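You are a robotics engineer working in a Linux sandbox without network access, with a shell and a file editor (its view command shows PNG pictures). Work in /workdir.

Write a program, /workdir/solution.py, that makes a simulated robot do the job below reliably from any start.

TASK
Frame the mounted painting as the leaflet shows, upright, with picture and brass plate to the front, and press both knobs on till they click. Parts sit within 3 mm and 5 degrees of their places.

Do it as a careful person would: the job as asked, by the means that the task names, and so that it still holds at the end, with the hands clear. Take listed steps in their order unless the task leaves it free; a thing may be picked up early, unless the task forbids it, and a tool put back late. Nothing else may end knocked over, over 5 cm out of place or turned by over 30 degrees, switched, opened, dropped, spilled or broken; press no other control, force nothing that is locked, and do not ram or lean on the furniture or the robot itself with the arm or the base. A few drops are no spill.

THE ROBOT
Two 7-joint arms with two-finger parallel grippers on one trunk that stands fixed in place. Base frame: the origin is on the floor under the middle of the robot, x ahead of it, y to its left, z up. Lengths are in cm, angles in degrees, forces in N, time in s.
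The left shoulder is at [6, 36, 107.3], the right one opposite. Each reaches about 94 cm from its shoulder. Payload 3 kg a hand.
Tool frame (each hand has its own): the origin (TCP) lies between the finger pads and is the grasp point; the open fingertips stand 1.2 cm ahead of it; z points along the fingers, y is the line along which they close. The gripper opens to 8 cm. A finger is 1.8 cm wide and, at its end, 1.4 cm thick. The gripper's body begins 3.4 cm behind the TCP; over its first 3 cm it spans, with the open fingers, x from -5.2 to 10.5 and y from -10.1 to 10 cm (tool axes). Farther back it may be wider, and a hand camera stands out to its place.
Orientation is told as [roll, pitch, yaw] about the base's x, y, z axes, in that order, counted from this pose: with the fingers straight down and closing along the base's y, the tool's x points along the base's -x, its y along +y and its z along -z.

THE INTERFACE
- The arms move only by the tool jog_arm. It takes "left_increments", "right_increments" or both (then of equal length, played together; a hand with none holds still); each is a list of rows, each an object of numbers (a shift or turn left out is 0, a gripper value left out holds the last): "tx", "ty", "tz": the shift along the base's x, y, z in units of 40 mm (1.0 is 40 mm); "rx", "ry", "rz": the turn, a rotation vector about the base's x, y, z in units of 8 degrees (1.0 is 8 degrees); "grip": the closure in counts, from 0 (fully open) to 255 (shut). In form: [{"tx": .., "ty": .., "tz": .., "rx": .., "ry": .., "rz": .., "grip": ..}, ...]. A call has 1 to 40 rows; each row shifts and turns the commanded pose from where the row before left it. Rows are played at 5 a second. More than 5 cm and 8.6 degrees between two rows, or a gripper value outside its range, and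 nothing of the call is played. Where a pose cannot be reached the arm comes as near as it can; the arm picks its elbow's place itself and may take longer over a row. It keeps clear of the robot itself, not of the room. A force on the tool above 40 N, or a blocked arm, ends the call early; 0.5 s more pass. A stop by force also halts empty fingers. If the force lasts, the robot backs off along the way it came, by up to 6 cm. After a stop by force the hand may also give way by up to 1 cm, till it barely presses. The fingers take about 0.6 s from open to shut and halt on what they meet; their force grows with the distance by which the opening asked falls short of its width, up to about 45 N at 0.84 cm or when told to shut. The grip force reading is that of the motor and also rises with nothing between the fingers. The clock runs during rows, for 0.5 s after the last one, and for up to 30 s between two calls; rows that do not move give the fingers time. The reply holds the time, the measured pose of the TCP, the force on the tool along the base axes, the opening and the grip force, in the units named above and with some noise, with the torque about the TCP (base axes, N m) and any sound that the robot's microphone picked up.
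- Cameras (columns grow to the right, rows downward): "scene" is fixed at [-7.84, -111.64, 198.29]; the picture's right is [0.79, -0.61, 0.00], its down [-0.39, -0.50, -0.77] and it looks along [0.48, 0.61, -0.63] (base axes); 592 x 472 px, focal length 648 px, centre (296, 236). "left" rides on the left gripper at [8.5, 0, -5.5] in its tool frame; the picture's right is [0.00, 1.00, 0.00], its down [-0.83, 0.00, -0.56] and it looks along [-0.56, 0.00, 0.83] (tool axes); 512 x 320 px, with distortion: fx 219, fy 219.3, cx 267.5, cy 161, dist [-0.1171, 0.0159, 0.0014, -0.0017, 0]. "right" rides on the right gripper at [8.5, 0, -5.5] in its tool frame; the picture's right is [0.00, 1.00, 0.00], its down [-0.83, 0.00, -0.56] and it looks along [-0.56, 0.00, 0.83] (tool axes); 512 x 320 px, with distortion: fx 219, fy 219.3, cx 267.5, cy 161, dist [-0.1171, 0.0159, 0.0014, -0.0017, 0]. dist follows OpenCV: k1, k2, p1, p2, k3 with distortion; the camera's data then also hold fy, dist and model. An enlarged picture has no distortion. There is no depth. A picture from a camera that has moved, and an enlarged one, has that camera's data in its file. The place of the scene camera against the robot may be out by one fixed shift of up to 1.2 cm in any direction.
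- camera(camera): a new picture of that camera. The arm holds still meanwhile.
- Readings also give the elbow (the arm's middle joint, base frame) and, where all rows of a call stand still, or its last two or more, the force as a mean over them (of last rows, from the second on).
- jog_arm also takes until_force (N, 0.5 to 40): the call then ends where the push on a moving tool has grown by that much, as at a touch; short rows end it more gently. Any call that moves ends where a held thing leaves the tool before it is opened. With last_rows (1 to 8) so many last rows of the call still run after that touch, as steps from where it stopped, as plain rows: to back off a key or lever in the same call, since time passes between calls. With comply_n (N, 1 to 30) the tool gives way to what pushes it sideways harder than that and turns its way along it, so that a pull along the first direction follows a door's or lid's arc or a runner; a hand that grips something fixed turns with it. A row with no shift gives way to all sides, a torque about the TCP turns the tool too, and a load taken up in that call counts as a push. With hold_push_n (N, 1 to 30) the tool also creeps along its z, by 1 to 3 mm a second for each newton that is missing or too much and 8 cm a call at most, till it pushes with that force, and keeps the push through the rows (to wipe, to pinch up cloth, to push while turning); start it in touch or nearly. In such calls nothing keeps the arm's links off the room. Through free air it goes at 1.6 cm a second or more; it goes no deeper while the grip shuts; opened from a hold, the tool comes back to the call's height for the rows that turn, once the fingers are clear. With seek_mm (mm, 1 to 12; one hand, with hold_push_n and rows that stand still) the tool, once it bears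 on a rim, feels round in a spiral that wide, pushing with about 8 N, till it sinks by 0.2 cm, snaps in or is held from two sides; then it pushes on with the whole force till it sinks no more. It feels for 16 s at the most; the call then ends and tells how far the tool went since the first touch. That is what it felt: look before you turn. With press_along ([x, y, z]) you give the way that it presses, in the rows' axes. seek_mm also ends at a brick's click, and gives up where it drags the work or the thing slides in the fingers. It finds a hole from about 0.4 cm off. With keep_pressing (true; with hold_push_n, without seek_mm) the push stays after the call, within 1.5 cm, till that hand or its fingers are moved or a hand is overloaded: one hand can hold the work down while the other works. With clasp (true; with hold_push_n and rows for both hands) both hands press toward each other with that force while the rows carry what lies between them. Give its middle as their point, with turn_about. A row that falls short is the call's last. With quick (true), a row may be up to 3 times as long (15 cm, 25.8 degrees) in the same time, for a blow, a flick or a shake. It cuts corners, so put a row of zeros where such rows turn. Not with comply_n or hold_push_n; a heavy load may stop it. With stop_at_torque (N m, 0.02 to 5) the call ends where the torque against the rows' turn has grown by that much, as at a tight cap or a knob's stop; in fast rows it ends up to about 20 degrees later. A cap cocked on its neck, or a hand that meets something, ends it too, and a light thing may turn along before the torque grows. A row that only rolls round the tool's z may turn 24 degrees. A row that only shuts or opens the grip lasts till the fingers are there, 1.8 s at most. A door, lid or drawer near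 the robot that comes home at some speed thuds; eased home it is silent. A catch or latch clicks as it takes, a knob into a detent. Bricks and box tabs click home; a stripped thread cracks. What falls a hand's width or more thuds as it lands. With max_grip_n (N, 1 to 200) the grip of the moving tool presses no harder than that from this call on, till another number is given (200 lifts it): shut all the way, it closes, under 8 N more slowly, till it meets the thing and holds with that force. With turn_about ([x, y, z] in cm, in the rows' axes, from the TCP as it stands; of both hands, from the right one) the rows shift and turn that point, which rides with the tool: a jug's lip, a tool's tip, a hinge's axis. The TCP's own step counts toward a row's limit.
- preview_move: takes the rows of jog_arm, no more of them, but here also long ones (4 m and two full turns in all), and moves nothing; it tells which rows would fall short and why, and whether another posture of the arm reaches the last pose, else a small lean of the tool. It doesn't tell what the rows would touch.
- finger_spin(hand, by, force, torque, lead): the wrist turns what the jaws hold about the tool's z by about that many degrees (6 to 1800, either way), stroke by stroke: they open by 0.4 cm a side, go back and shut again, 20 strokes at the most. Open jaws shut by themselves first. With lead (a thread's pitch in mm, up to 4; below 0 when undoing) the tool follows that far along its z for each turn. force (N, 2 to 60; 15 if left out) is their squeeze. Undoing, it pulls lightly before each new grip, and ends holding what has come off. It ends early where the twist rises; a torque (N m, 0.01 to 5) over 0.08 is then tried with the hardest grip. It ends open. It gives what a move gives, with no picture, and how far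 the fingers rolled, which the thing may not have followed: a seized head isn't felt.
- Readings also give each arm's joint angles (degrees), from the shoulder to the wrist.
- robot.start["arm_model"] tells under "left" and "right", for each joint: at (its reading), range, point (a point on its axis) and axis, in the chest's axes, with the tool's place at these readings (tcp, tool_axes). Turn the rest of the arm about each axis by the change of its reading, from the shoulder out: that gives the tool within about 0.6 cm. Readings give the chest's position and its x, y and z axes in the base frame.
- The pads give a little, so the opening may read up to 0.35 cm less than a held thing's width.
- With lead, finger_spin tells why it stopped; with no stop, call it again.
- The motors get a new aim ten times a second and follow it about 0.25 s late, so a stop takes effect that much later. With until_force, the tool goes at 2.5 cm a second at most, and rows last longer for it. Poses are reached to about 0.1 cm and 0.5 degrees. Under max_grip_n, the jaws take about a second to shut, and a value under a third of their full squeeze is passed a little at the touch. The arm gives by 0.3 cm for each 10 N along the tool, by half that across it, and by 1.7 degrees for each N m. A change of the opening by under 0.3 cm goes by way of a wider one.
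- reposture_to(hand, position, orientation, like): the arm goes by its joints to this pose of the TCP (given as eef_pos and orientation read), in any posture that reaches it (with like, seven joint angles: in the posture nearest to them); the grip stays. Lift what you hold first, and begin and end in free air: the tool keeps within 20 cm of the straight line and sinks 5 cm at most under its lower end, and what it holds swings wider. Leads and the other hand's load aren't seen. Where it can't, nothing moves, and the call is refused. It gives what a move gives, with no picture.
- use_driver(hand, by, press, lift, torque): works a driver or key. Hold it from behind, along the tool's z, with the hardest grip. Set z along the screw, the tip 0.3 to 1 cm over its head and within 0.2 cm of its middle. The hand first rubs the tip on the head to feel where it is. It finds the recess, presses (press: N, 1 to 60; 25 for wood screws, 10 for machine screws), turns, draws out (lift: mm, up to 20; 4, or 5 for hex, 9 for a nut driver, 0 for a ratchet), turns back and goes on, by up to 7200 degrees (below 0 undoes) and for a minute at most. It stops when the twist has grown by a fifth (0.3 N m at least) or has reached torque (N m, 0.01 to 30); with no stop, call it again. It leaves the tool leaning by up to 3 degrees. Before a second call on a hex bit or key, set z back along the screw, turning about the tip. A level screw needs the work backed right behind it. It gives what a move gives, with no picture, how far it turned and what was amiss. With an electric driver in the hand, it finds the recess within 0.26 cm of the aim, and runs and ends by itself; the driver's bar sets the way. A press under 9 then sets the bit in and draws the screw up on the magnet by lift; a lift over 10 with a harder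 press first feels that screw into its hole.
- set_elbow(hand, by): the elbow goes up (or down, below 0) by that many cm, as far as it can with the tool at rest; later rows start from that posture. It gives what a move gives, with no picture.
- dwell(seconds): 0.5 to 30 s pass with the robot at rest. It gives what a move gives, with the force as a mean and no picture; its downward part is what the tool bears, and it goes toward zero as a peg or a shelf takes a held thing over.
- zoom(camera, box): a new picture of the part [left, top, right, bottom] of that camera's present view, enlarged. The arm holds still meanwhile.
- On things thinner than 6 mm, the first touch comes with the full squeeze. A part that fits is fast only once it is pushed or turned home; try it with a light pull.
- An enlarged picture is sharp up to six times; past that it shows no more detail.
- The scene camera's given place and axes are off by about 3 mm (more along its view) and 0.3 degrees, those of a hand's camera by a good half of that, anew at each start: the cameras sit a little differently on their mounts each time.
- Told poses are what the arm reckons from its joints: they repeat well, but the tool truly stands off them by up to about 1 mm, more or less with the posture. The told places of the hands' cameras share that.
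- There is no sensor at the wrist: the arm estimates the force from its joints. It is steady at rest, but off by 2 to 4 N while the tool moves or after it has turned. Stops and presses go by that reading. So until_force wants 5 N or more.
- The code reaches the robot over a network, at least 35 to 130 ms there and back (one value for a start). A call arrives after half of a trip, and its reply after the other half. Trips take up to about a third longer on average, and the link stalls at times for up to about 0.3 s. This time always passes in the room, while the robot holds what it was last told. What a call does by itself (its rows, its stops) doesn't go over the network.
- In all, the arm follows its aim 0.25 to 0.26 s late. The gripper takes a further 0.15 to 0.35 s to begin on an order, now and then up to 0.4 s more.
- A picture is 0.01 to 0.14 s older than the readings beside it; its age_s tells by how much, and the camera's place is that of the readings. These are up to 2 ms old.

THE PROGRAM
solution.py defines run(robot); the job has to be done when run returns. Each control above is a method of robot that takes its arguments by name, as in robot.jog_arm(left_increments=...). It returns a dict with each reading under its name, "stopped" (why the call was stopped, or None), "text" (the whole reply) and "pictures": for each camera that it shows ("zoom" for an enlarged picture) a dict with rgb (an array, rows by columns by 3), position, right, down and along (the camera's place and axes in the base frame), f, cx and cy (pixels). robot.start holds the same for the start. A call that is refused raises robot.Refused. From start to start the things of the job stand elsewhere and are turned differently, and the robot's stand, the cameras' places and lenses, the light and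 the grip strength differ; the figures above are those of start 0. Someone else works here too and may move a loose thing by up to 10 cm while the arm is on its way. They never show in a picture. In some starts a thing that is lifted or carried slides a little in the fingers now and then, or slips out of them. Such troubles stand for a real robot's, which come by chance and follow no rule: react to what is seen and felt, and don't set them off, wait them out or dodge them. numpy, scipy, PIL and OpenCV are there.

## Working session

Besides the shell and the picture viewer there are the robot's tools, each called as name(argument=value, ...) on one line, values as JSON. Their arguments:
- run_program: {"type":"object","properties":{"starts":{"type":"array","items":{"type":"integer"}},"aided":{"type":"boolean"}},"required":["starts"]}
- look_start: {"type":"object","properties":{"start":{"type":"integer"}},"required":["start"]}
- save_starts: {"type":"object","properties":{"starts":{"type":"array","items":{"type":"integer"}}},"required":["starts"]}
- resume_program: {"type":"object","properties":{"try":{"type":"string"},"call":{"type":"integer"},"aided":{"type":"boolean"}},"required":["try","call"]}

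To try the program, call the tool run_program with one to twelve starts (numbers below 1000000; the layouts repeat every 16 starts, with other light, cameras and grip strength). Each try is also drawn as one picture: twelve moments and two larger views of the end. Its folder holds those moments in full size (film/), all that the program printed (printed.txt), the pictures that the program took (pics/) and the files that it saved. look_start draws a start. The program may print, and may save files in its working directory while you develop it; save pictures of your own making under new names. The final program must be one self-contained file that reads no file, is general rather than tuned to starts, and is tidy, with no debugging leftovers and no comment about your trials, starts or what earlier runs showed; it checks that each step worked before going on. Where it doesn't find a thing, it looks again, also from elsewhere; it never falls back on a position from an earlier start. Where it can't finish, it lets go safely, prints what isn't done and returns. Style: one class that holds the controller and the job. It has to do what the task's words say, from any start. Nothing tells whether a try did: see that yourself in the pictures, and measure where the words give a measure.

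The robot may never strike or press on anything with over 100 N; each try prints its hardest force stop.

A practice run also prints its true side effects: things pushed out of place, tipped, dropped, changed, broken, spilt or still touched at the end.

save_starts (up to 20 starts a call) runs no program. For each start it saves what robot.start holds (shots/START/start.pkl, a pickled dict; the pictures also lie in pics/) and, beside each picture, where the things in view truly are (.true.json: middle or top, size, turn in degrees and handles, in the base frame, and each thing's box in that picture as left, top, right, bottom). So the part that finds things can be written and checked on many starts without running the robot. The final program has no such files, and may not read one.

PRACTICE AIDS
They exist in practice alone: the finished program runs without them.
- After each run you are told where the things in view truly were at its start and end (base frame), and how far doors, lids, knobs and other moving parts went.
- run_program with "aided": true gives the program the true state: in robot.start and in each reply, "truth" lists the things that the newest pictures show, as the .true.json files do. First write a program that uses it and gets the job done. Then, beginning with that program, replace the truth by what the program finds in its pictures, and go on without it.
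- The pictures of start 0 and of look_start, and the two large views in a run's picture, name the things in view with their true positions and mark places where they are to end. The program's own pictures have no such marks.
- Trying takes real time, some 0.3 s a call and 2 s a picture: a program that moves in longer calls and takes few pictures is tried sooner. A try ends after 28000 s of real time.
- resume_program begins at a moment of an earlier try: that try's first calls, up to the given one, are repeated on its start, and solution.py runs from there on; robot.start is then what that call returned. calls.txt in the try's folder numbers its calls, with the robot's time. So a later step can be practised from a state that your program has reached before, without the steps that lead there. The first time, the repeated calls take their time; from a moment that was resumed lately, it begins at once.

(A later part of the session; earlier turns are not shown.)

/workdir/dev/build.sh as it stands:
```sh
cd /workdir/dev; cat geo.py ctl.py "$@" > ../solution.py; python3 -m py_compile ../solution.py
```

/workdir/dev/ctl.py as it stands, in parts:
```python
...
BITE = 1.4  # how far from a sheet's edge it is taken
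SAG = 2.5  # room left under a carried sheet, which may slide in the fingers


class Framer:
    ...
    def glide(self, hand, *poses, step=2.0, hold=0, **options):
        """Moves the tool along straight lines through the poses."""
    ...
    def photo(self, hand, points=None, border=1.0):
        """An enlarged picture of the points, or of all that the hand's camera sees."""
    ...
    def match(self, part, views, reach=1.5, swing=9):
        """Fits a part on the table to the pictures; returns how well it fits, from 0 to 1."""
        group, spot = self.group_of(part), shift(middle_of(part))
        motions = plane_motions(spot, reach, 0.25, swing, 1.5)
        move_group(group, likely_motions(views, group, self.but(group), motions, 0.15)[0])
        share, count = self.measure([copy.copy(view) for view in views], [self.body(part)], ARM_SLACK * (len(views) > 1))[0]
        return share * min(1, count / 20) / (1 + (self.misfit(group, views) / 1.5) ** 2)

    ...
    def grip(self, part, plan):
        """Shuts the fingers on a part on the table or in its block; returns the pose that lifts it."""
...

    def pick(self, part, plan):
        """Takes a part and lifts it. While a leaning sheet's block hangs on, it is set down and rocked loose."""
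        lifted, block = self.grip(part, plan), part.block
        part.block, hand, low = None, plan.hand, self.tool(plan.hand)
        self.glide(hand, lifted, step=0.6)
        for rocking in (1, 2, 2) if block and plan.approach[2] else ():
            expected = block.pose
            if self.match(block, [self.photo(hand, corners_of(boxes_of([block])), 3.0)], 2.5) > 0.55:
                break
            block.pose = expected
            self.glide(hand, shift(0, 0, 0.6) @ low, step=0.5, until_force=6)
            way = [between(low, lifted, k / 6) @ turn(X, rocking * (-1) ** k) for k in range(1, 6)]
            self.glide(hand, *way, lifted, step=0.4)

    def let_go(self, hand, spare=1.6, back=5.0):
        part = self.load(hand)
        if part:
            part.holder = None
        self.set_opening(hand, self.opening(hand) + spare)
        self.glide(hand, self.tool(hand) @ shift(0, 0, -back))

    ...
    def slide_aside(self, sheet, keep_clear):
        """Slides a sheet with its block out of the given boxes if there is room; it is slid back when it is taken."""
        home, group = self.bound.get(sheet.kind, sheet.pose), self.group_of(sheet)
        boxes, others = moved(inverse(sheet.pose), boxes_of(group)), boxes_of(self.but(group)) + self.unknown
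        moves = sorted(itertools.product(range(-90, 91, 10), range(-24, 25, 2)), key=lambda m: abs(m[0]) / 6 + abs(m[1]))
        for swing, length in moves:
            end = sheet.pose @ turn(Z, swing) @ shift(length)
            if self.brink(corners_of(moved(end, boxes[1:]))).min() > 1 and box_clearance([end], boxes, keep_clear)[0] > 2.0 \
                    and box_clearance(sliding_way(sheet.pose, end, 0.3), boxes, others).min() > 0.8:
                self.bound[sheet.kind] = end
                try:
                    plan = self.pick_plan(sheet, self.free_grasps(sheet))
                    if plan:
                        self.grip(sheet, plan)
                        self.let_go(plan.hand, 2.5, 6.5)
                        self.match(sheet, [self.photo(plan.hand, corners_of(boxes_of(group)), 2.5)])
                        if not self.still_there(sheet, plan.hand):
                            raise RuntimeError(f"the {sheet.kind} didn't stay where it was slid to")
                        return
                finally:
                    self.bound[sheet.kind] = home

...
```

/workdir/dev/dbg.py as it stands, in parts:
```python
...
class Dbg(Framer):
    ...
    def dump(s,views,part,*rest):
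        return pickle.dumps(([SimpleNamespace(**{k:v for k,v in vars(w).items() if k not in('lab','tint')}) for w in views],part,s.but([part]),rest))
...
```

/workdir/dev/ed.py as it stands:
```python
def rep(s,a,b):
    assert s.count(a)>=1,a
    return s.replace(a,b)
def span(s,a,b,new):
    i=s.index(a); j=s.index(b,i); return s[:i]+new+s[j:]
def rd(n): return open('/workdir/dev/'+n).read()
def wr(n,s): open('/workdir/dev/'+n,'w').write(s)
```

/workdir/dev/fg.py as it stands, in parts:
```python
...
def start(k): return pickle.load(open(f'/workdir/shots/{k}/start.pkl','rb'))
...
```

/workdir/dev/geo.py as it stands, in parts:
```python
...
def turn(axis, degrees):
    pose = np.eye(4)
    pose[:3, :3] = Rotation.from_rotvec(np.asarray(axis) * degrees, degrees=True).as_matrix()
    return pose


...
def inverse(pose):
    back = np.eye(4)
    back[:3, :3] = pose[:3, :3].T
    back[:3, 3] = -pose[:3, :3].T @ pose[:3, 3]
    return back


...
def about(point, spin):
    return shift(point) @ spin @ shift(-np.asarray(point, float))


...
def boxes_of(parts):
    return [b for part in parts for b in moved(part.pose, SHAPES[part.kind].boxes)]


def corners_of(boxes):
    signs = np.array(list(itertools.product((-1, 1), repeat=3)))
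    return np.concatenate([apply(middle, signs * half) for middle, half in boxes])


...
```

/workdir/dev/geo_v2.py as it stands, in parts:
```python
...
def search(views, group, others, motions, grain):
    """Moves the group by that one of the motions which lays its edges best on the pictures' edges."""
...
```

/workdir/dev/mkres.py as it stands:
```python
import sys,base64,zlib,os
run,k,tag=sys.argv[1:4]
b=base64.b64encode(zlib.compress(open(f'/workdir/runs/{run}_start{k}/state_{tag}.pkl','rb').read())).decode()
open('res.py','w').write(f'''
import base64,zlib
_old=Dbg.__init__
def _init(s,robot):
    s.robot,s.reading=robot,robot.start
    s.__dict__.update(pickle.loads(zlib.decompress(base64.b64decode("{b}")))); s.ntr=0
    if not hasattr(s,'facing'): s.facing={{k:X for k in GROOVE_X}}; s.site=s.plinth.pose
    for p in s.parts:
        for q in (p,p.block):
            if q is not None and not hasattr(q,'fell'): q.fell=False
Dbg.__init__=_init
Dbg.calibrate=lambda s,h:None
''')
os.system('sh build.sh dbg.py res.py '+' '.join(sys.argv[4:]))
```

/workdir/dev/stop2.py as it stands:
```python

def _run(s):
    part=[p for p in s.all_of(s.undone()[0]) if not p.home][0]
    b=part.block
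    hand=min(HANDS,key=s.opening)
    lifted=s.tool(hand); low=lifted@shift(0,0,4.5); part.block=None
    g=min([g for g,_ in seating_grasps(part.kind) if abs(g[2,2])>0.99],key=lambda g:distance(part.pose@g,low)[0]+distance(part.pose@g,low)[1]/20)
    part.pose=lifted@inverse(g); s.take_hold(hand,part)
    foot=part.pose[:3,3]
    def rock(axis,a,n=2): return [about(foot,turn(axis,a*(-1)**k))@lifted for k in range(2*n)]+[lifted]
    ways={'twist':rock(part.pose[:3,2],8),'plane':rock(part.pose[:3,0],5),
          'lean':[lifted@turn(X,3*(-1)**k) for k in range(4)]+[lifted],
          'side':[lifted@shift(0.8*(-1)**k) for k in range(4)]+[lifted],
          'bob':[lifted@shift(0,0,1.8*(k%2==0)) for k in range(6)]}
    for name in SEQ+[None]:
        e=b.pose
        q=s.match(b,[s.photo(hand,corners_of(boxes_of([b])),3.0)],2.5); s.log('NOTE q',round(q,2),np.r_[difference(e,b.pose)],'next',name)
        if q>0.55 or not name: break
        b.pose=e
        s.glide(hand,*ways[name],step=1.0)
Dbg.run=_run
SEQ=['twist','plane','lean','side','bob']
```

resume_program(try="044_start134", call=330)

```text
start 134: the program ran to its end; ended at 508 s after 3 calls; force stops 0; side effects: fr painting is still touched; picture: runs/047_start134/film.png
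truly, at the start (base frame, cm): frame plinth middle [80.7, -16.3, 76.2], turned -78.0 degrees; grooved post middle [75.9, -0.7, 76.6], turned -90.0 degrees; grooved post middle [73.9, -36.0, 76.6], turned -91.0 degrees; clear pane middle [78.0, -54.2, 84.5], turned -77.0 degrees; window mount middle [65.7, 9.5, 84.5], turned -118.0 degrees; mounted painting middle [95.5, -34.2, 84.5], turned -121.0 degrees; backing board middle [84.7, 6.9, 84.5], turned -104.0 degrees; top rail middle [62.0, -13.3, 75.7], turned -70.0 degrees; brass knob middle [71.2, -7.5, 76.1], turned -76.0 degrees; brass knob middle [70.7, -18.7, 76.1], turned -87.0 degrees; slotted block middle [65.5, 9.6, 76.3], turned -118.0 degrees; slotted block middle [84.6, 6.9, 76.3], turned -104.0 degrees
truly, at the end (base frame, cm): frame plinth middle [64.5, -9.4, 76.2], turned -90.0 degrees; grooved post middle [64.6, -16.3, 86.6], turned 91.0 degrees; grooved post middle [64.4, -2.5, 86.6], turned -89.0 degrees; clear pane middle [78.0, -54.2, 84.5], turned -77.0 degrees; window mount middle [65.7, 9.5, 84.5], turned -118.0 degrees; mounted painting middle [90.8, -31.3, 88.9], turned -121.0 degrees; backing board middle [65.5, -9.4, 86.3], turned -90.0 degrees; top rail middle [64.1, -50.0, 75.7], turned -70.0 degrees; brass knob middle [72.1, -40.1, 76.1], turned -167.0 degrees; brass knob middle [68.1, -42.0, 76.1], turned -66.0 degrees; slotted block middle [95.0, -32.4, 76.3], turned -120.0 degrees; slotted block middle [78.2, -54.2, 76.3], turned -77.0 degrees; framing leaflet middle [106.9, -4.7, 88.3], turned -93.0 degrees; slotted block middle [84.3, 7.0, 76.3], turned -103.0 degrees
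[316 502s] NOTE q 0.24 [-0.01  1.75  0.    0.   -0.    1.56] next twist
[318 508s] NOTE q 0.82 [-0.58  1.63 -0.   -0.    0.    0.45] next plane
 undone ['painting', 'mount', 'pane', 'rail', 'knob', 'knob'] []
```

```bash
cd /workdir/dev; sed -i "s/^SEQ=.*/SEQ=['twist','twist','plane','lean','side','bob']/" stop2.py; python3 mkres.py 044 132 282 stop2.py
```

```text
(no output)
```

resume_program(try="044_start132", call=309)

```text
start 132: the program ran to its end; ended at 494 s after 9 calls; force stops 0; side effects: fr backing is still touched; picture: runs/048_start132/film.png
truly, at the start (base frame, cm): frame plinth middle [79.8, -15.3, 76.2], turned -103.0 degrees; grooved post middle [74.3, -1.4, 76.6], turned -91.0 degrees; grooved post middle [76.4, -30.7, 76.6], turned -95.0 degrees; clear pane middle [77.7, -42.9, 84.5], turned -87.0 degrees; window mount middle [71.5, 9.4, 84.5], turned -130.0 degrees; mounted painting middle [86.3, -42.4, 84.5], turned -86.0 degrees; backing board middle [89.0, 6.3, 84.5], turned -97.0 degrees; top rail middle [60.4, -24.8, 75.7], turned -95.0 degrees; brass knob middle [67.5, -11.5, 76.1], turned -115.0 degrees; brass knob middle [69.3, -22.5, 76.1], turned -87.0 degrees; slotted block middle [71.4, 9.5, 76.3], turned -130.0 degrees; slotted block middle [77.9, -42.9, 76.3], turned -87.0 degrees
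truly, at the end (base frame, cm): frame plinth middle [64.4, -8.1, 76.2], turned -90.0 degrees; grooved post middle [64.4, -15.0, 86.6], turned 90.0 degrees; grooved post middle [64.5, -1.2, 86.6], turned -90.0 degrees; clear pane middle [77.7, -42.9, 84.5], turned -87.0 degrees; window mount middle [66.2, 12.5, 84.5], turned -120.0 degrees; mounted painting middle [86.3, -42.4, 84.5], turned -86.0 degrees; backing board middle [84.3, 6.8, 89.0], turned -96.0 degrees; top rail middle [62.0, -44.1, 75.7], turned -95.0 degrees; brass knob middle [64.0, -62.1, 76.1], turned -115.0 degrees; brass knob middle [68.1, -34.1, 76.1], turned -132.0 degrees; slotted block middle [86.9, 7.2, 76.3], turned -90.0 degrees; slotted block middle [66.0, 12.6, 76.3], turned -120.0 degrees; framing leaflet middle [105.1, -24.3, 88.3], turned -79.0 degrees
[283 475s] NOTE q 0.36 [-0.93 -0.23 -0.   -0.   -0.    2.09] next twist
[285 481s] NOTE q 0.26 [-1.19  0.51 -0.   -0.   -0.   -2.66] next twist
[287 486s] NOTE q 0.29 [-1.07  0.54 -0.   -0.   -0.   -1.64] next plane
[289 490s] NOTE q 0.28 [-1.43  0.84 -0.    0.    0.   -3.15] next lean
[291 493s] NOTE q 0.92 [-2.1   0.72 -0.   -0.   -0.    6.82] next side
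 undone ['board', 'painting', 'mount', 'pane', 'rail', 'knob', 'knob'] []
```

```bash
cd /workdir/dev; python3 mkres.py 044 129 405 stop2.py
```

```text
(no output)
```

resume_program(try="044_start129", call=422)

```text
start 129: the program ran to its end; ended at 714 s after 9 calls; force stops 0; side effects: fr painting is still touched; picture: runs/049_start129/film.png
truly, at the start (base frame, cm): frame plinth middle [77.9, -19.0, 76.2], turned -92.0 degrees; grooved post middle [70.6, 2.7, 76.6], turned -117.0 degrees; grooved post middle [71.7, -36.6, 76.6], turned -98.0 degrees; clear pane middle [76.4, -55.0, 84.5], turned -93.0 degrees; window mount middle [72.0, 16.9, 84.5], turned -65.0 degrees; mounted painting middle [91.5, -26.3, 84.5], turned -99.0 degrees; backing board middle [86.8, 10.1, 84.5], turned -97.0 degrees; top rail middle [62.9, -14.8, 75.7], turned -94.0 degrees; brass knob middle [68.3, -11.7, 76.1], turned -103.0 degrees; brass knob middle [69.9, -17.0, 76.1], turned -98.0 degrees; slotted block middle [71.8, 16.8, 76.3], turned -65.0 degrees; slotted block middle [86.6, 10.1, 76.3], turned -97.0 degrees; slotted block middle [76.6, -55.0, 76.3], turned -93.0 degrees
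truly, at the end (base frame, cm): frame plinth middle [64.3, -6.0, 76.2], turned -91.0 degrees; grooved post middle [64.3, 0.9, 86.6], turned -91.0 degrees; grooved post middle [64.2, -13.0, 86.6], turned 90.0 degrees; clear pane middle [76.4, -55.0, 84.5], turned -93.0 degrees; window mount middle [69.4, 17.5, 84.5], turned -104.0 degrees; mounted painting middle [87.6, -25.5, 89.3], turned -98.0 degrees; backing board middle [65.2, -6.0, 86.3], turned -91.0 degrees; top rail middle [64.0, -50.0, 75.7], turned -94.0 degrees; brass knob middle [67.9, -32.0, 76.1], turned -104.0 degrees; brass knob middle [73.9, -32.0, 76.1], turned -78.0 degrees; slotted block middle [90.1, -24.9, 76.4], turned -98.0 degrees; framing leaflet middle [110.4, -8.6, 88.3], turned -96.0 degrees; slotted block middle [76.6, -55.0, 76.3], turned -93.0 degrees; slotted block middle [86.1, 10.2, 76.3], turned -97.0 degrees
[406 695s] NOTE q 0.0 [ 2.42 -2.75 -0.   -0.   -0.   -7.74] next twist
[408 700s] NOTE q 0.0 [ 2.37 -2.76  0.   -0.   -0.   -8.04] next twist
[410 706s] NOTE q 0.0 [ 2.59  0.57 -0.   -0.   -0.   -3.79] next plane
[412 711s] NOTE q 0.36 [-1.16  1.04 -0.    0.   -0.   -0.29] next lean
[414 714s] NOTE q 0.73 [-1.3   1.84 -0.    0.   -0.   -0.22] next side
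 undone ['painting', 'mount', 'pane', 'rail', 'knob', 'knob'] []
```

```bash
cd /workdir/runs/; python3 - <<'E'
import glob,cv2,numpy as np
rows=[np.hstack([cv2.resize(cv2.imread(f),(320,200)) for f in sorted(glob.glob(d+'/m*_block.jpg'))]) for d in ('048_start132','049_start129')]
cv2.imwrite('/tmp/b2.png',np.vstack(rows))
E
```

```text
(no output)
```

View /tmp/b2.png

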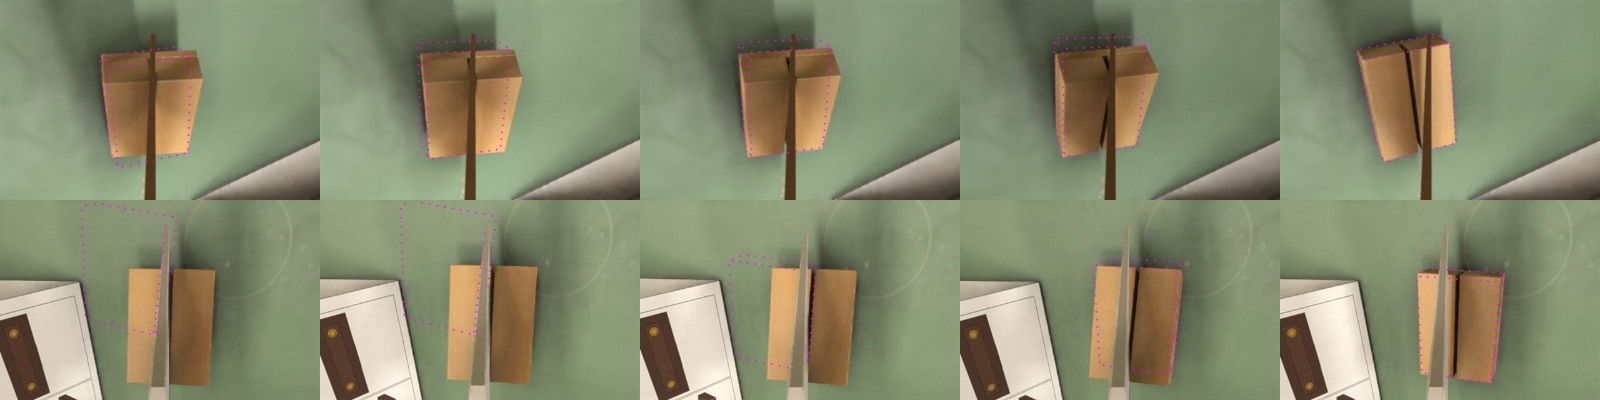

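```bash
cd /workdir/dev; python3 - <<'E'
from ed import *
s=rd('ctl.py')
s=span(s,'    def pick(self, part, plan):','    def let_go(','''    def pick(self, part, plan):
        """Takes a part and lifts it. While a leaning sheet's block hangs on, the sheet is rocked about its axes."""
        lifted, block = self.grip(part, plan), part.block
        part.block, hand = None, plan.hand
        self.glide(hand, lifted, step=0.6)
        for pivot, axis, angle in 2 * ROCKING if block and plan.approach[2] else ():
            expected = block.pose
            if self.match(block, [self.photo(hand, corners_of(boxes_of([block])), 3.0)], 2.5) > 0.55:
                break
            block.pose = expected
            rocked = [part.pose @ about(pivot * Z, turn(axis, sign * angle)) for sign in (1, -1, 1, -1)]
            self.glide(hand, *[pose @ inverse(part.in_hand) for pose in rocked], lifted, step=1.0)

''')
s=rep(s,'''SAG = 2.5  # room left under a carried sheet, which may slide in the fingers
''','''SAG = 2.5  # room left under a carried sheet, which may slide in the fingers
ROCKING = [(0, Z, 8), (0, X, 5), (15, Y, 3)]  # height of the pivot on a sheet, axis and angle
''')
s=rep(s,'''                        self.match(sheet, [self.photo(plan.hand, corners_of(boxes_of(group)), 2.5)])
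''','''                        self.match(sheet, [self.photo(plan.hand, corners_of(boxes_of(group)), 2.5)], 2.0)
''')
wr('ctl.py',s)
E
cat geo.py ctl.py > /tmp/all.py; python3 - <<'E'
import ast,re,collections
src=open('/tmp/all.py').read(); t=ast.parse(src)
names=collections.Counter(re.findall(r'[A-Za-z_]\w*',src))
defs=[]
for n in ast.walk(t):
    if isinstance(n,(ast.FunctionDef,ast.ClassDef)): defs.append(n.name)
for n in t.body:
    if isinstance(n,ast.Assign):
        for x in ast.walk(n.targets[0]):
            if isinstance(x,ast.Name): defs.append(x.id)
    if isinstance(n,(ast.Import,ast.ImportFrom)): defs+=[a.asname or a.name for a in n.names]
print('unused',[d for d in defs if names[d]<2])
# unused locals / args
for f in ast.walk(t):
    if isinstance(f,ast.FunctionDef):
        st={x.id for x in ast.walk(f) if isinstance(x,ast.Name) and isinstance(x.ctx,ast.Store)}|{a.arg for a in f.args.args}
        ld={x.id for x in ast.walk(f) if isinstance(x,ast.Name) and isinstance(x.ctx,ast.Load)}
        u=st-ld-{'_','self'}
        if u: print(f.name,u)
attrs=collections.Counter(re.findall(r'self\.(\w+)',src)); print([a for a,c in attrs.items() if c<2 and a not in defs])
for i,l in enumerate(src.split('\n'),1):
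    if len(l)>120: print(i,len(l),end='; ')
print(); print([l for l in src.split('\n') if re.search(r'print\(|open\(|TODO|start \d|trial\b|debug',l)])
E
grep -n "m0.*slide\|TROUBLE" ../runs/044_start129/log.txt | cut -c1-200
```

```text
unused ['__init__']
depth {'middle'}
[]
302 123; 530 125; 563 121; 571 124; 574 124; 747 128; 769 129; 1044 129; 1083 130; 1177 123; 1185 121; 1222 126; 1249 124; 1281 131; 1284 121; 1397 127; 1443 124; 1462 126; 1604 124; 1630 121; 1633 125; 1656 125; 1736 121; 1768 124; 1813 128; 1817 126; 1827 123; 1883 122; 1892 122; 1894 132; 1897 134; 1910 142; 1912 128; 1915 135; 1919 136; 2005 122; 2007 126; 2099 123; 2156 123; 2170 124; 2217 125; 2353 128; 2402 122; 2404 128; 
['def footprint(plan, covered, size, yaws, ring=1.0):', '        bar.pose = max(trials, key=lambda trial: trial[0])[1]', '        quality, knob.pose = max(trials, key=lambda trial: trial[0])', '            quality, bar.pose = max(trials, key=lambda trial: trial[0])', '        quality, part.pose = max(trials, key=lambda trial: trial[0])', '        print(f"Not done: {\'; \'.join(faults)}." if faults else "The painting is framed.")', '        print(f"Setback: {trouble}.")', '            trials = [(*footprint(plan, covered, size, yaws), rest) for rest, size in resting_poses(part.kind)]', '                if score > (-1.3 if propped else max(-0.7, max(trial[0] for trial in trials) - 0.15)):', '            score, spot = footprint(plan, covered, np.array([1.5, 1.5]), [0])', '            quality, part = max(trials, key=lambda trial: trial[0], default=(0, None))', '        for cost, kind, sheet in sorted(trials, key=lambda trial: trial[0]):', '            quality, sheet.pose, sheet.kind = max(trials, key=lambda trial: trial[0])']
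70:[157 277s] TROUBLE the post is not where it was ['grip', 'grip', 'refind', 'hush', 'refind']
85:[202 355s] TROUBLE the mount didn't stay where it was slid to ['present', 'fetch', 'make_way', 'slide_aside', 'slide_aside']
```

```bash
cd /workdir/dev; awk 'length>120{print FILENAME":"FNR": "$0}' geo.py ctl.py; sed -n 76,86p ../runs/044_start129/log.txt | cut -c1-200
```

```text
geo.py:302:     return np.array([(-half_x, y - half_y, z), (half_x, y - half_y, z), (half_x, y + half_y, z), (-half_x, y + half_y, z)])
geo.py:530:         field = edge_field(view, max(1.0, grain * view.focal / np.median(np.linalg.norm(points - view.pose[:3, 3], axis=1))))
geo.py:563:     rows = np.c_[x, y, tilt * np.cos(heading), tilt * np.sin(heading), yaw, random.choice([0, 0, PLINTH_HEIGHT], len(x))]
geo.py:571:         best = rows.reshape(len(rows), -1, 6)[np.arange(len(rows)), scores.argmax(1)][np.argsort(-scores.max(1))[:8 * kept]]
geo.py:574:         rows = best[:, None] + random.normal(0, grain * np.array([0.6, 0.6, 0.1, 0.1, 0.07, 0.4]), (kept, 20000 // kept, 6))
ctl.py:67:         way.append(raised @ shift(0, 0, lip / np.cos(np.radians(askew)) - BITE) @ turn(X, askew) @ shift(0, 0, lip - FINGERTIP))
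ctl.py:89:     ways = ((0, 0.5, 0, 6), (0.2, 0.7, 25, 8), (0.35, 0.7, 45, 9), (0.3, 0.6, 65, 10), (0.65, 0.65, 45, 12), (0.65, 0.6, 65, 13))
ctl.py:364:         grid = solve_postures(chain, (offsets @ tools[:, None]).reshape(-1, 4, 4), np.repeat(seeds, len(offsets), 0), 10, 0.0)[0]
ctl.py:403:                     corners = corners[next((i for i in range(len(corners) - 1, 1, -1) if advance(corners[0], corners[i])[1]), 1):]
ctl.py:497:                     penalty.append(off / spread + 3 * (scale - 1) + 6 * unseen + 4 * outside + self.random.uniform(0, 0.3))
ctl.py:505:         gap = clearance(*arm_boxes(self.chain[hand], postures, self.hand_boxes(hand)), self.whole_arm(OTHER[hand]), 10.0)
ctl.py:542:         return self.group_of(part), shift(middle_of(part)), FALLEN if part.kind == "knob" and part.pose[2, 2] < 0.9 else slack
ctl.py:569:         share, count = self.measure([copy.copy(view) for view in views], [self.body(part)], ARM_SLACK * (len(views) > 1))[0]
ctl.py:601:                 move_group([knob], likely_motions(views, [knob], self.but([knob]), plane_motions(spot, reach, 0.2, 0, 1), 0.15)[0])
ctl.py:604:                 quality *= min(1, 2 * self.colour_share(views, "brass", lattice(shift(middle_of(knob)), [0.4] * 3, 0.2)))
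ctl.py:717:         flip = max(SHEET_FLIPS, key=lambda flip: max(self.shares(views, "leaves", painting.pose @ flip, LEAVES), default=0.03))
ctl.py:763:             obstacles = self.obstacles(hand, list(ignore) + [part] * (part.kind in GROOVE_X), other_arm=False) + list(extra)
ctl.py:782:         movable = [other for other in self.loose() if other.kind in MOVABLE and not any(other is p for p in (part, *waiting))]
ctl.py:924:                 if clearance(*arm_boxes(self.chain[taker], take.angles, self.hand_boxes(taker, opening)), arms).min() > 1.2:
ctl.py:950:         moves = sorted(itertools.product(range(-90, 91, 10), range(-24, 25, 2)), key=lambda m: abs(m[0]) / 6 + abs(m[1]))
ctl.py:953:             if self.brink(corners_of(moved(end, boxes[1:]))).min() > 1 and box_clearance([end], boxes, keep_clear)[0] > 2.0 \
ctl.py:976:         lying = shift(-centre[0], -centre[1], self.table_high[2] - corners_of(moved(attitude, boxes))[:, 2].min()) @ attitude
ctl.py:1056:         clutter = [patch for patch in self.clutter([self.photo(hand)]) if box_clearance([goal], taken, [patch])[0] < 0.1]
ctl.py:1088:         for part in [part for part in self.all_of("rail") + self.all_of("post") + self.all_of("knob") if part.seat is None]:
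ctl.py:1133:         holds = [(bar, grasp, penalty) for bar in self.frame if bar.kind in BARS for grasp, penalty in seating_grasps(bar.kind)]
ctl.py:1137:             hand, routes, self.hand_boxes(hand, 6), self.obstacles(hand, group, other_arm=False), [hold[2] for hold in holds])
ctl.py:1147:         held = not self.glide(hand, plan.route[-2], step=0.5, until_force=7)["stopped"] and self.close_on(hand, bar, grasp)
ctl.py:1203:             grasp = min(grasps, key=lambda grasp: (not self.seating_plans(sheet, plan.hand, [(grasp, 0.0)]), grasp[2, 3]))
ctl.py:1212:         """Poses that lead a flat sheet round the fixed boxes, and if it can round the small ones, to the table's edge."""
ctl.py:1214:         spots = np.array(list(itertools.product(np.arange(front + 3.5, 98, 2), np.arange(left - 3.5, -72, -2), range(-90, 91, 15))))
ctl.py:1217:         toll = 1 + 3 * np.maximum(1.5 - room, 0) + 60 * np.maximum(-room, 0) + 2 * (spare < 0.5) + np.maximum(spots[:, 0] - 82, 0) / 3
ctl.py:1230:         flat = shift(*middle_of(sheet)[:2], self.table_high[2] + 0.1) @ levelled(shift(-middle_of(sheet)) @ sheet.pose @ face) @ inverse(face)
ctl.py:1232:         small = [part for part in self.loose() if part.kind in PUSH and box_clearance([flat], outline, boxes_of([part]))[0] > 0]
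ctl.py:1235:         borders = [face @ turn(Z, end) @ placed(x, y, 0.1, yaw + back) for x, y, yaw in spots for end in (0, 180) for back in (0, 180)]
ctl.py:1239:             leg = [between(flat @ SHEET_MIDDLE, place @ SHEET_MIDDLE, share) @ inverse(SHEET_MIDDLE) for share in np.linspace(0, 1, 16)]
ctl.py:1325:         views = [self.photo(OTHER[hand], apply(place, corners_of([box((-1.6, -width, -4), (1.6, width, 5 + 4 * tall))]))),
ctl.py:1327:         top = [self.photo(OTHER[hand], apply(part.pose, corners_of([box((-1, -width, 10), (1, width, 20))])))] if tall else []
ctl.py:1419:         if part.kind not in ("post", "knob") and self.depth(part, seat) > 0.3 and self.wedged(self.sight(part, seat, 0.3)):
ctl.py:1476:             self.look_at(OTHER[hand], corners_of(boxes_of([part])), (-0.7, 0.5 * SIDE[OTHER[hand]], 1), 26, 20, self.frame)
ctl.py:1490:         self.measure(views, [([other for other in self.frame if other is not part], self.plinth.pose, STANDING)], ARM_SLACK)
ctl.py:1537:             if (part.kind in ("plinth", *PUSH) or is_fallen_sheet(part)) and not (part.examined or part.home or self.held()):
ctl.py:1673:                     results.append((self.match_propped(part, views) if propped else self.match(part, views, 1.0, 3), part.pose))
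ctl.py:1722:             return self.shares(views, what, pose, points) + self.shares(views, what, pose @ turn(Z, 180), points) or [0.5]
ctl.py:1724:         clear, edge = (min(0.7 * np.percentile(both_sides("table", points), [50, 100]).sum(), 1) for points in (WINDOW, BORDER))
[188 329s] === install post
[188 329s] === slide mount [72.01 16.9  84.5 ]
[188 329s]   grip mount left (0, 0) [ 0.    0.   15.55] 1.9
[193 338s]    m0193_026_mount_refind 0.92 [-0.09 -0.18  0.   -0.14  0.23 -1.01] up 1.0
[195 343s]     jog left {'until_force': 9} [72.17, 16.83, 91.14] F [2.5, 0.0, -0.5] w 3.15 []
[196 343s]    m0196_027_mount_still 0.96 103 [ 0.   -0.02  0.   -0.06  0.19  0.69]
[197 344s] hold left mount at [-0.   -0.02 15.52] z [-0.  0. -1.] w 0.11 tool [72.17 16.82 91.11] q [ 14.  35.   2.  92.  -0.  54. -50.]
[201 355s]   fit m0201_028_mount [('mount', 0.36, 87, array([ 0.01, -0.13,  0.  , -0.05, -0.17, -0.33]))] 
[202 355s]    m0202_029_mount_still 0.36 107 [ 0.04  0.01 -0.    0.08  0.27  0.37]
[202 355s] TROUBLE the mount didn't stay where it was slid to ['present', 'fetch', 'make_way', 'slide_aside', 'slide_aside']
[202 355s] STATE 202 cpu 67
```

```bash
cd /workdir/dev; cp geo.py /tmp/geo_pre.py; cp ctl.py /tmp/ctl_pre.py; cat > wrap.py <<'E'
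import ast,io,tokenize,sys
def breaks(src):
    """line -> list of (col, depth, open col, kind)"""
    out={}; stack=[]
    toks=list(tokenize.generate_tokens(io.StringIO(src).readline))
    for i,t in enumerate(toks):
        if t.type==tokenize.OP and t.string in '([{': stack.append(t.start)
        elif t.type==tokenize.OP and t.string in ')]}': stack.pop()
        elif stack:
            if t.string==',' and t.type==tokenize.OP: out.setdefault(t.start[0],[]).append((t.end[1],len(stack),stack[-1][1]+1,0.3))
            elif t.string in('for','if','and','or','else','@','+'): out.setdefault(t.start[0],[]).append((t.start[1],len(stack),stack[-1][1]+1,{'for':0,'if':0.1,'and':0.2,'or':0.2,'else':0.2}.get(t.string,0.6)))
    return out
for n in ('geo.py','ctl.py'):
    src=open(n).read(); before=ast.dump(ast.parse(src)); B=breaks(src); L=src.split('\n')
    for i,l in enumerate(L):
        if len(l)>120:
            c=[(d+k,-col,col,ind) for col,d,ind,k in B.get(i+1,[]) if len(l[:col].rstrip())<=120 and ind+len(l[col:].strip())<=120 and len(l[col:].strip())>6]
            if c:
                _,_,col,ind=min(c); L[i]=l[:col].rstrip()+'\n'+' '*ind+l[col:].strip(); print(L[i])
            else: print('!!!!',l)
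    new='\n'.join(L); assert ast.dump(ast.parse(new))==before; open(n,'w').write(new)
E
python3 wrap.py
```

```text
    return np.array([(-half_x, y - half_y, z), (half_x, y - half_y, z), (half_x, y + half_y, z),
                     (-half_x, y + half_y, z)])
        field = edge_field(view,
                           max(1.0, grain * view.focal / np.median(np.linalg.norm(points - view.pose[:3, 3], axis=1))))
    rows = np.c_[x, y, tilt * np.cos(heading), tilt * np.sin(heading), yaw,
                 random.choice([0, 0, PLINTH_HEIGHT], len(x))]
        best = rows.reshape(len(rows), -1, 6)[np.arange(len(rows)),
                                              scores.argmax(1)][np.argsort(-scores.max(1))[:8 * kept]]
        rows = best[:, None] + random.normal(0, grain * np.array([0.6, 0.6, 0.1, 0.1, 0.07, 0.4]),
                                             (kept, 20000 // kept, 6))
        way.append(raised @ shift(0, 0, lip / np.cos(np.radians(askew)) - BITE) @ turn(X, askew)
                   @ shift(0, 0, lip - FINGERTIP))
    ways = ((0, 0.5, 0, 6), (0.2, 0.7, 25, 8), (0.35, 0.7, 45, 9), (0.3, 0.6, 65, 10), (0.65, 0.65, 45, 12),
            (0.65, 0.6, 65, 13))
        grid = solve_postures(chain, (offsets @ tools[:, None]).reshape(-1, 4, 4), np.repeat(seeds, len(offsets), 0),
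                              10, 0.0)[0]
                    corners = corners[next((i for i in range(len(corners) - 1, 1, -1)
                                            if advance(corners[0], corners[i])[1]), 1):]
                    penalty.append(off / spread + 3 * (scale - 1) + 6 * unseen + 4 * outside
                                   + self.random.uniform(0, 0.3))
        gap = clearance(*arm_boxes(self.chain[hand], postures, self.hand_boxes(hand)),
                        self.whole_arm(OTHER[hand]), 10.0)
!!!!         return self.group_of(part), shift(middle_of(part)), FALLEN if part.kind == "knob" and part.pose[2, 2] < 0.9 else slack
        share, count = self.measure([copy.copy(view) for view in views], [self.body(part)],
                                    ARM_SLACK * (len(views) > 1))[0]
                move_group([knob], likely_motions(views, [knob], self.but([knob]),
                                                  plane_motions(spot, reach, 0.2, 0, 1), 0.15)[0])
                quality *= min(1,
                               2 * self.colour_share(views, "brass", lattice(shift(middle_of(knob)), [0.4] * 3, 0.2)))
        flip = max(SHEET_FLIPS,
                   key=lambda flip: max(self.shares(views, "leaves", painting.pose @ flip, LEAVES), default=0.03))
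            obstacles = self.obstacles(hand, list(ignore) + [part] * (part.kind in GROOVE_X),
                                       other_arm=False) + list(extra)
        movable = [other
                   for other in self.loose() if other.kind in MOVABLE and not any(other is p for p in (part, *waiting))]
                if clearance(*arm_boxes(self.chain[taker], take.angles, self.hand_boxes(taker, opening)),
                             arms).min() > 1.2:
        moves = sorted(itertools.product(range(-90, 91, 10), range(-24, 25, 2)),
                       key=lambda m: abs(m[0]) / 6 + abs(m[1]))
            if self.brink(corners_of(moved(end, boxes[1:]))).min() > 1 and box_clearance([end], boxes,
                                                                                         keep_clear)[0] > 2.0 \
        lying = shift(-centre[0], -centre[1],
                      self.table_high[2] - corners_of(moved(attitude, boxes))[:, 2].min()) @ attitude
        clutter = [patch
                   for patch in self.clutter([self.photo(hand)]) if box_clearance([goal], taken, [patch])[0] < 0.1]
        for part in [part
                     for part in self.all_of("rail") + self.all_of("post") + self.all_of("knob") if part.seat is None]:
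        holds = [(bar, grasp, penalty) for bar in self.frame if bar.kind in BARS
                 for grasp, penalty in seating_grasps(bar.kind)]
            hand, routes, self.hand_boxes(hand, 6), self.obstacles(hand, group, other_arm=False),
                                                               [hold[2] for hold in holds])
        held = not self.glide(hand, plan.route[-2], step=0.5, until_force=7)["stopped"] and self.close_on(hand,
                                                                                                          bar, grasp)
            grasp = min(grasps,
                        key=lambda grasp: (not self.seating_plans(sheet, plan.hand, [(grasp, 0.0)]), grasp[2, 3]))
!!!!         """Poses that lead a flat sheet round the fixed boxes, and if it can round the small ones, to the table's edge."""
        spots = np.array(list(itertools.product(np.arange(front + 3.5, 98, 2), np.arange(left - 3.5, -72, -2),
                                                range(-90, 91, 15))))
!!!!         toll = 1 + 3 * np.maximum(1.5 - room, 0) + 60 * np.maximum(-room, 0) + 2 * (spare < 0.5) + np.maximum(spots[:, 0] - 82, 0) / 3
        flat = shift(*middle_of(sheet)[:2],
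                     self.table_high[2] + 0.1) @ levelled(shift(-middle_of(sheet)) @ sheet.pose @ face) @ inverse(face)
        small = [part for part in self.loose()
                 if part.kind in PUSH and box_clearance([flat], outline, boxes_of([part]))[0] > 0]
        borders = [face @ turn(Z, end) @ placed(x, y, 0.1, yaw + back) for x, y, yaw in spots for end in (0, 180)
                   for back in (0, 180)]
            leg = [between(flat @ SHEET_MIDDLE, place @ SHEET_MIDDLE, share) @ inverse(SHEET_MIDDLE)
                   for share in np.linspace(0, 1, 16)]
        views = [self.photo(OTHER[hand],
                            apply(place, corners_of([box((-1.6, -width, -4), (1.6, width, 5 + 4 * tall))]))),
        top = [self.photo(OTHER[hand],
                          apply(part.pose, corners_of([box((-1, -width, 10), (1, width, 20))])))] if tall else []
        if part.kind not in ("post", "knob") and self.depth(part,
                                                            seat) > 0.3 and self.wedged(self.sight(part, seat, 0.3)):
            self.look_at(OTHER[hand], corners_of(boxes_of([part])), (-0.7, 0.5 * SIDE[OTHER[hand]], 1), 26, 20,
                         self.frame)
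        self.measure(views, [([other for other in self.frame if other is not part], self.plinth.pose, STANDING)],
                     ARM_SLACK)
            if (part.kind in ("plinth", *PUSH) or is_fallen_sheet(part)) and not (part.examined or part.home
                                                                                  or self.held()):
                    results.append((self.match_propped(part, views)
                                    if propped else self.match(part, views, 1.0, 3), part.pose))
            return self.shares(views, what, pose, points) + self.shares(views, what, pose @ turn(Z, 180),
                                                                        points) or [0.5]
        clear, edge = (min(0.7 * np.percentile(both_sides("table", points), [50, 100]).sum(), 1)
                       for points in (WINDOW, BORDER))
```

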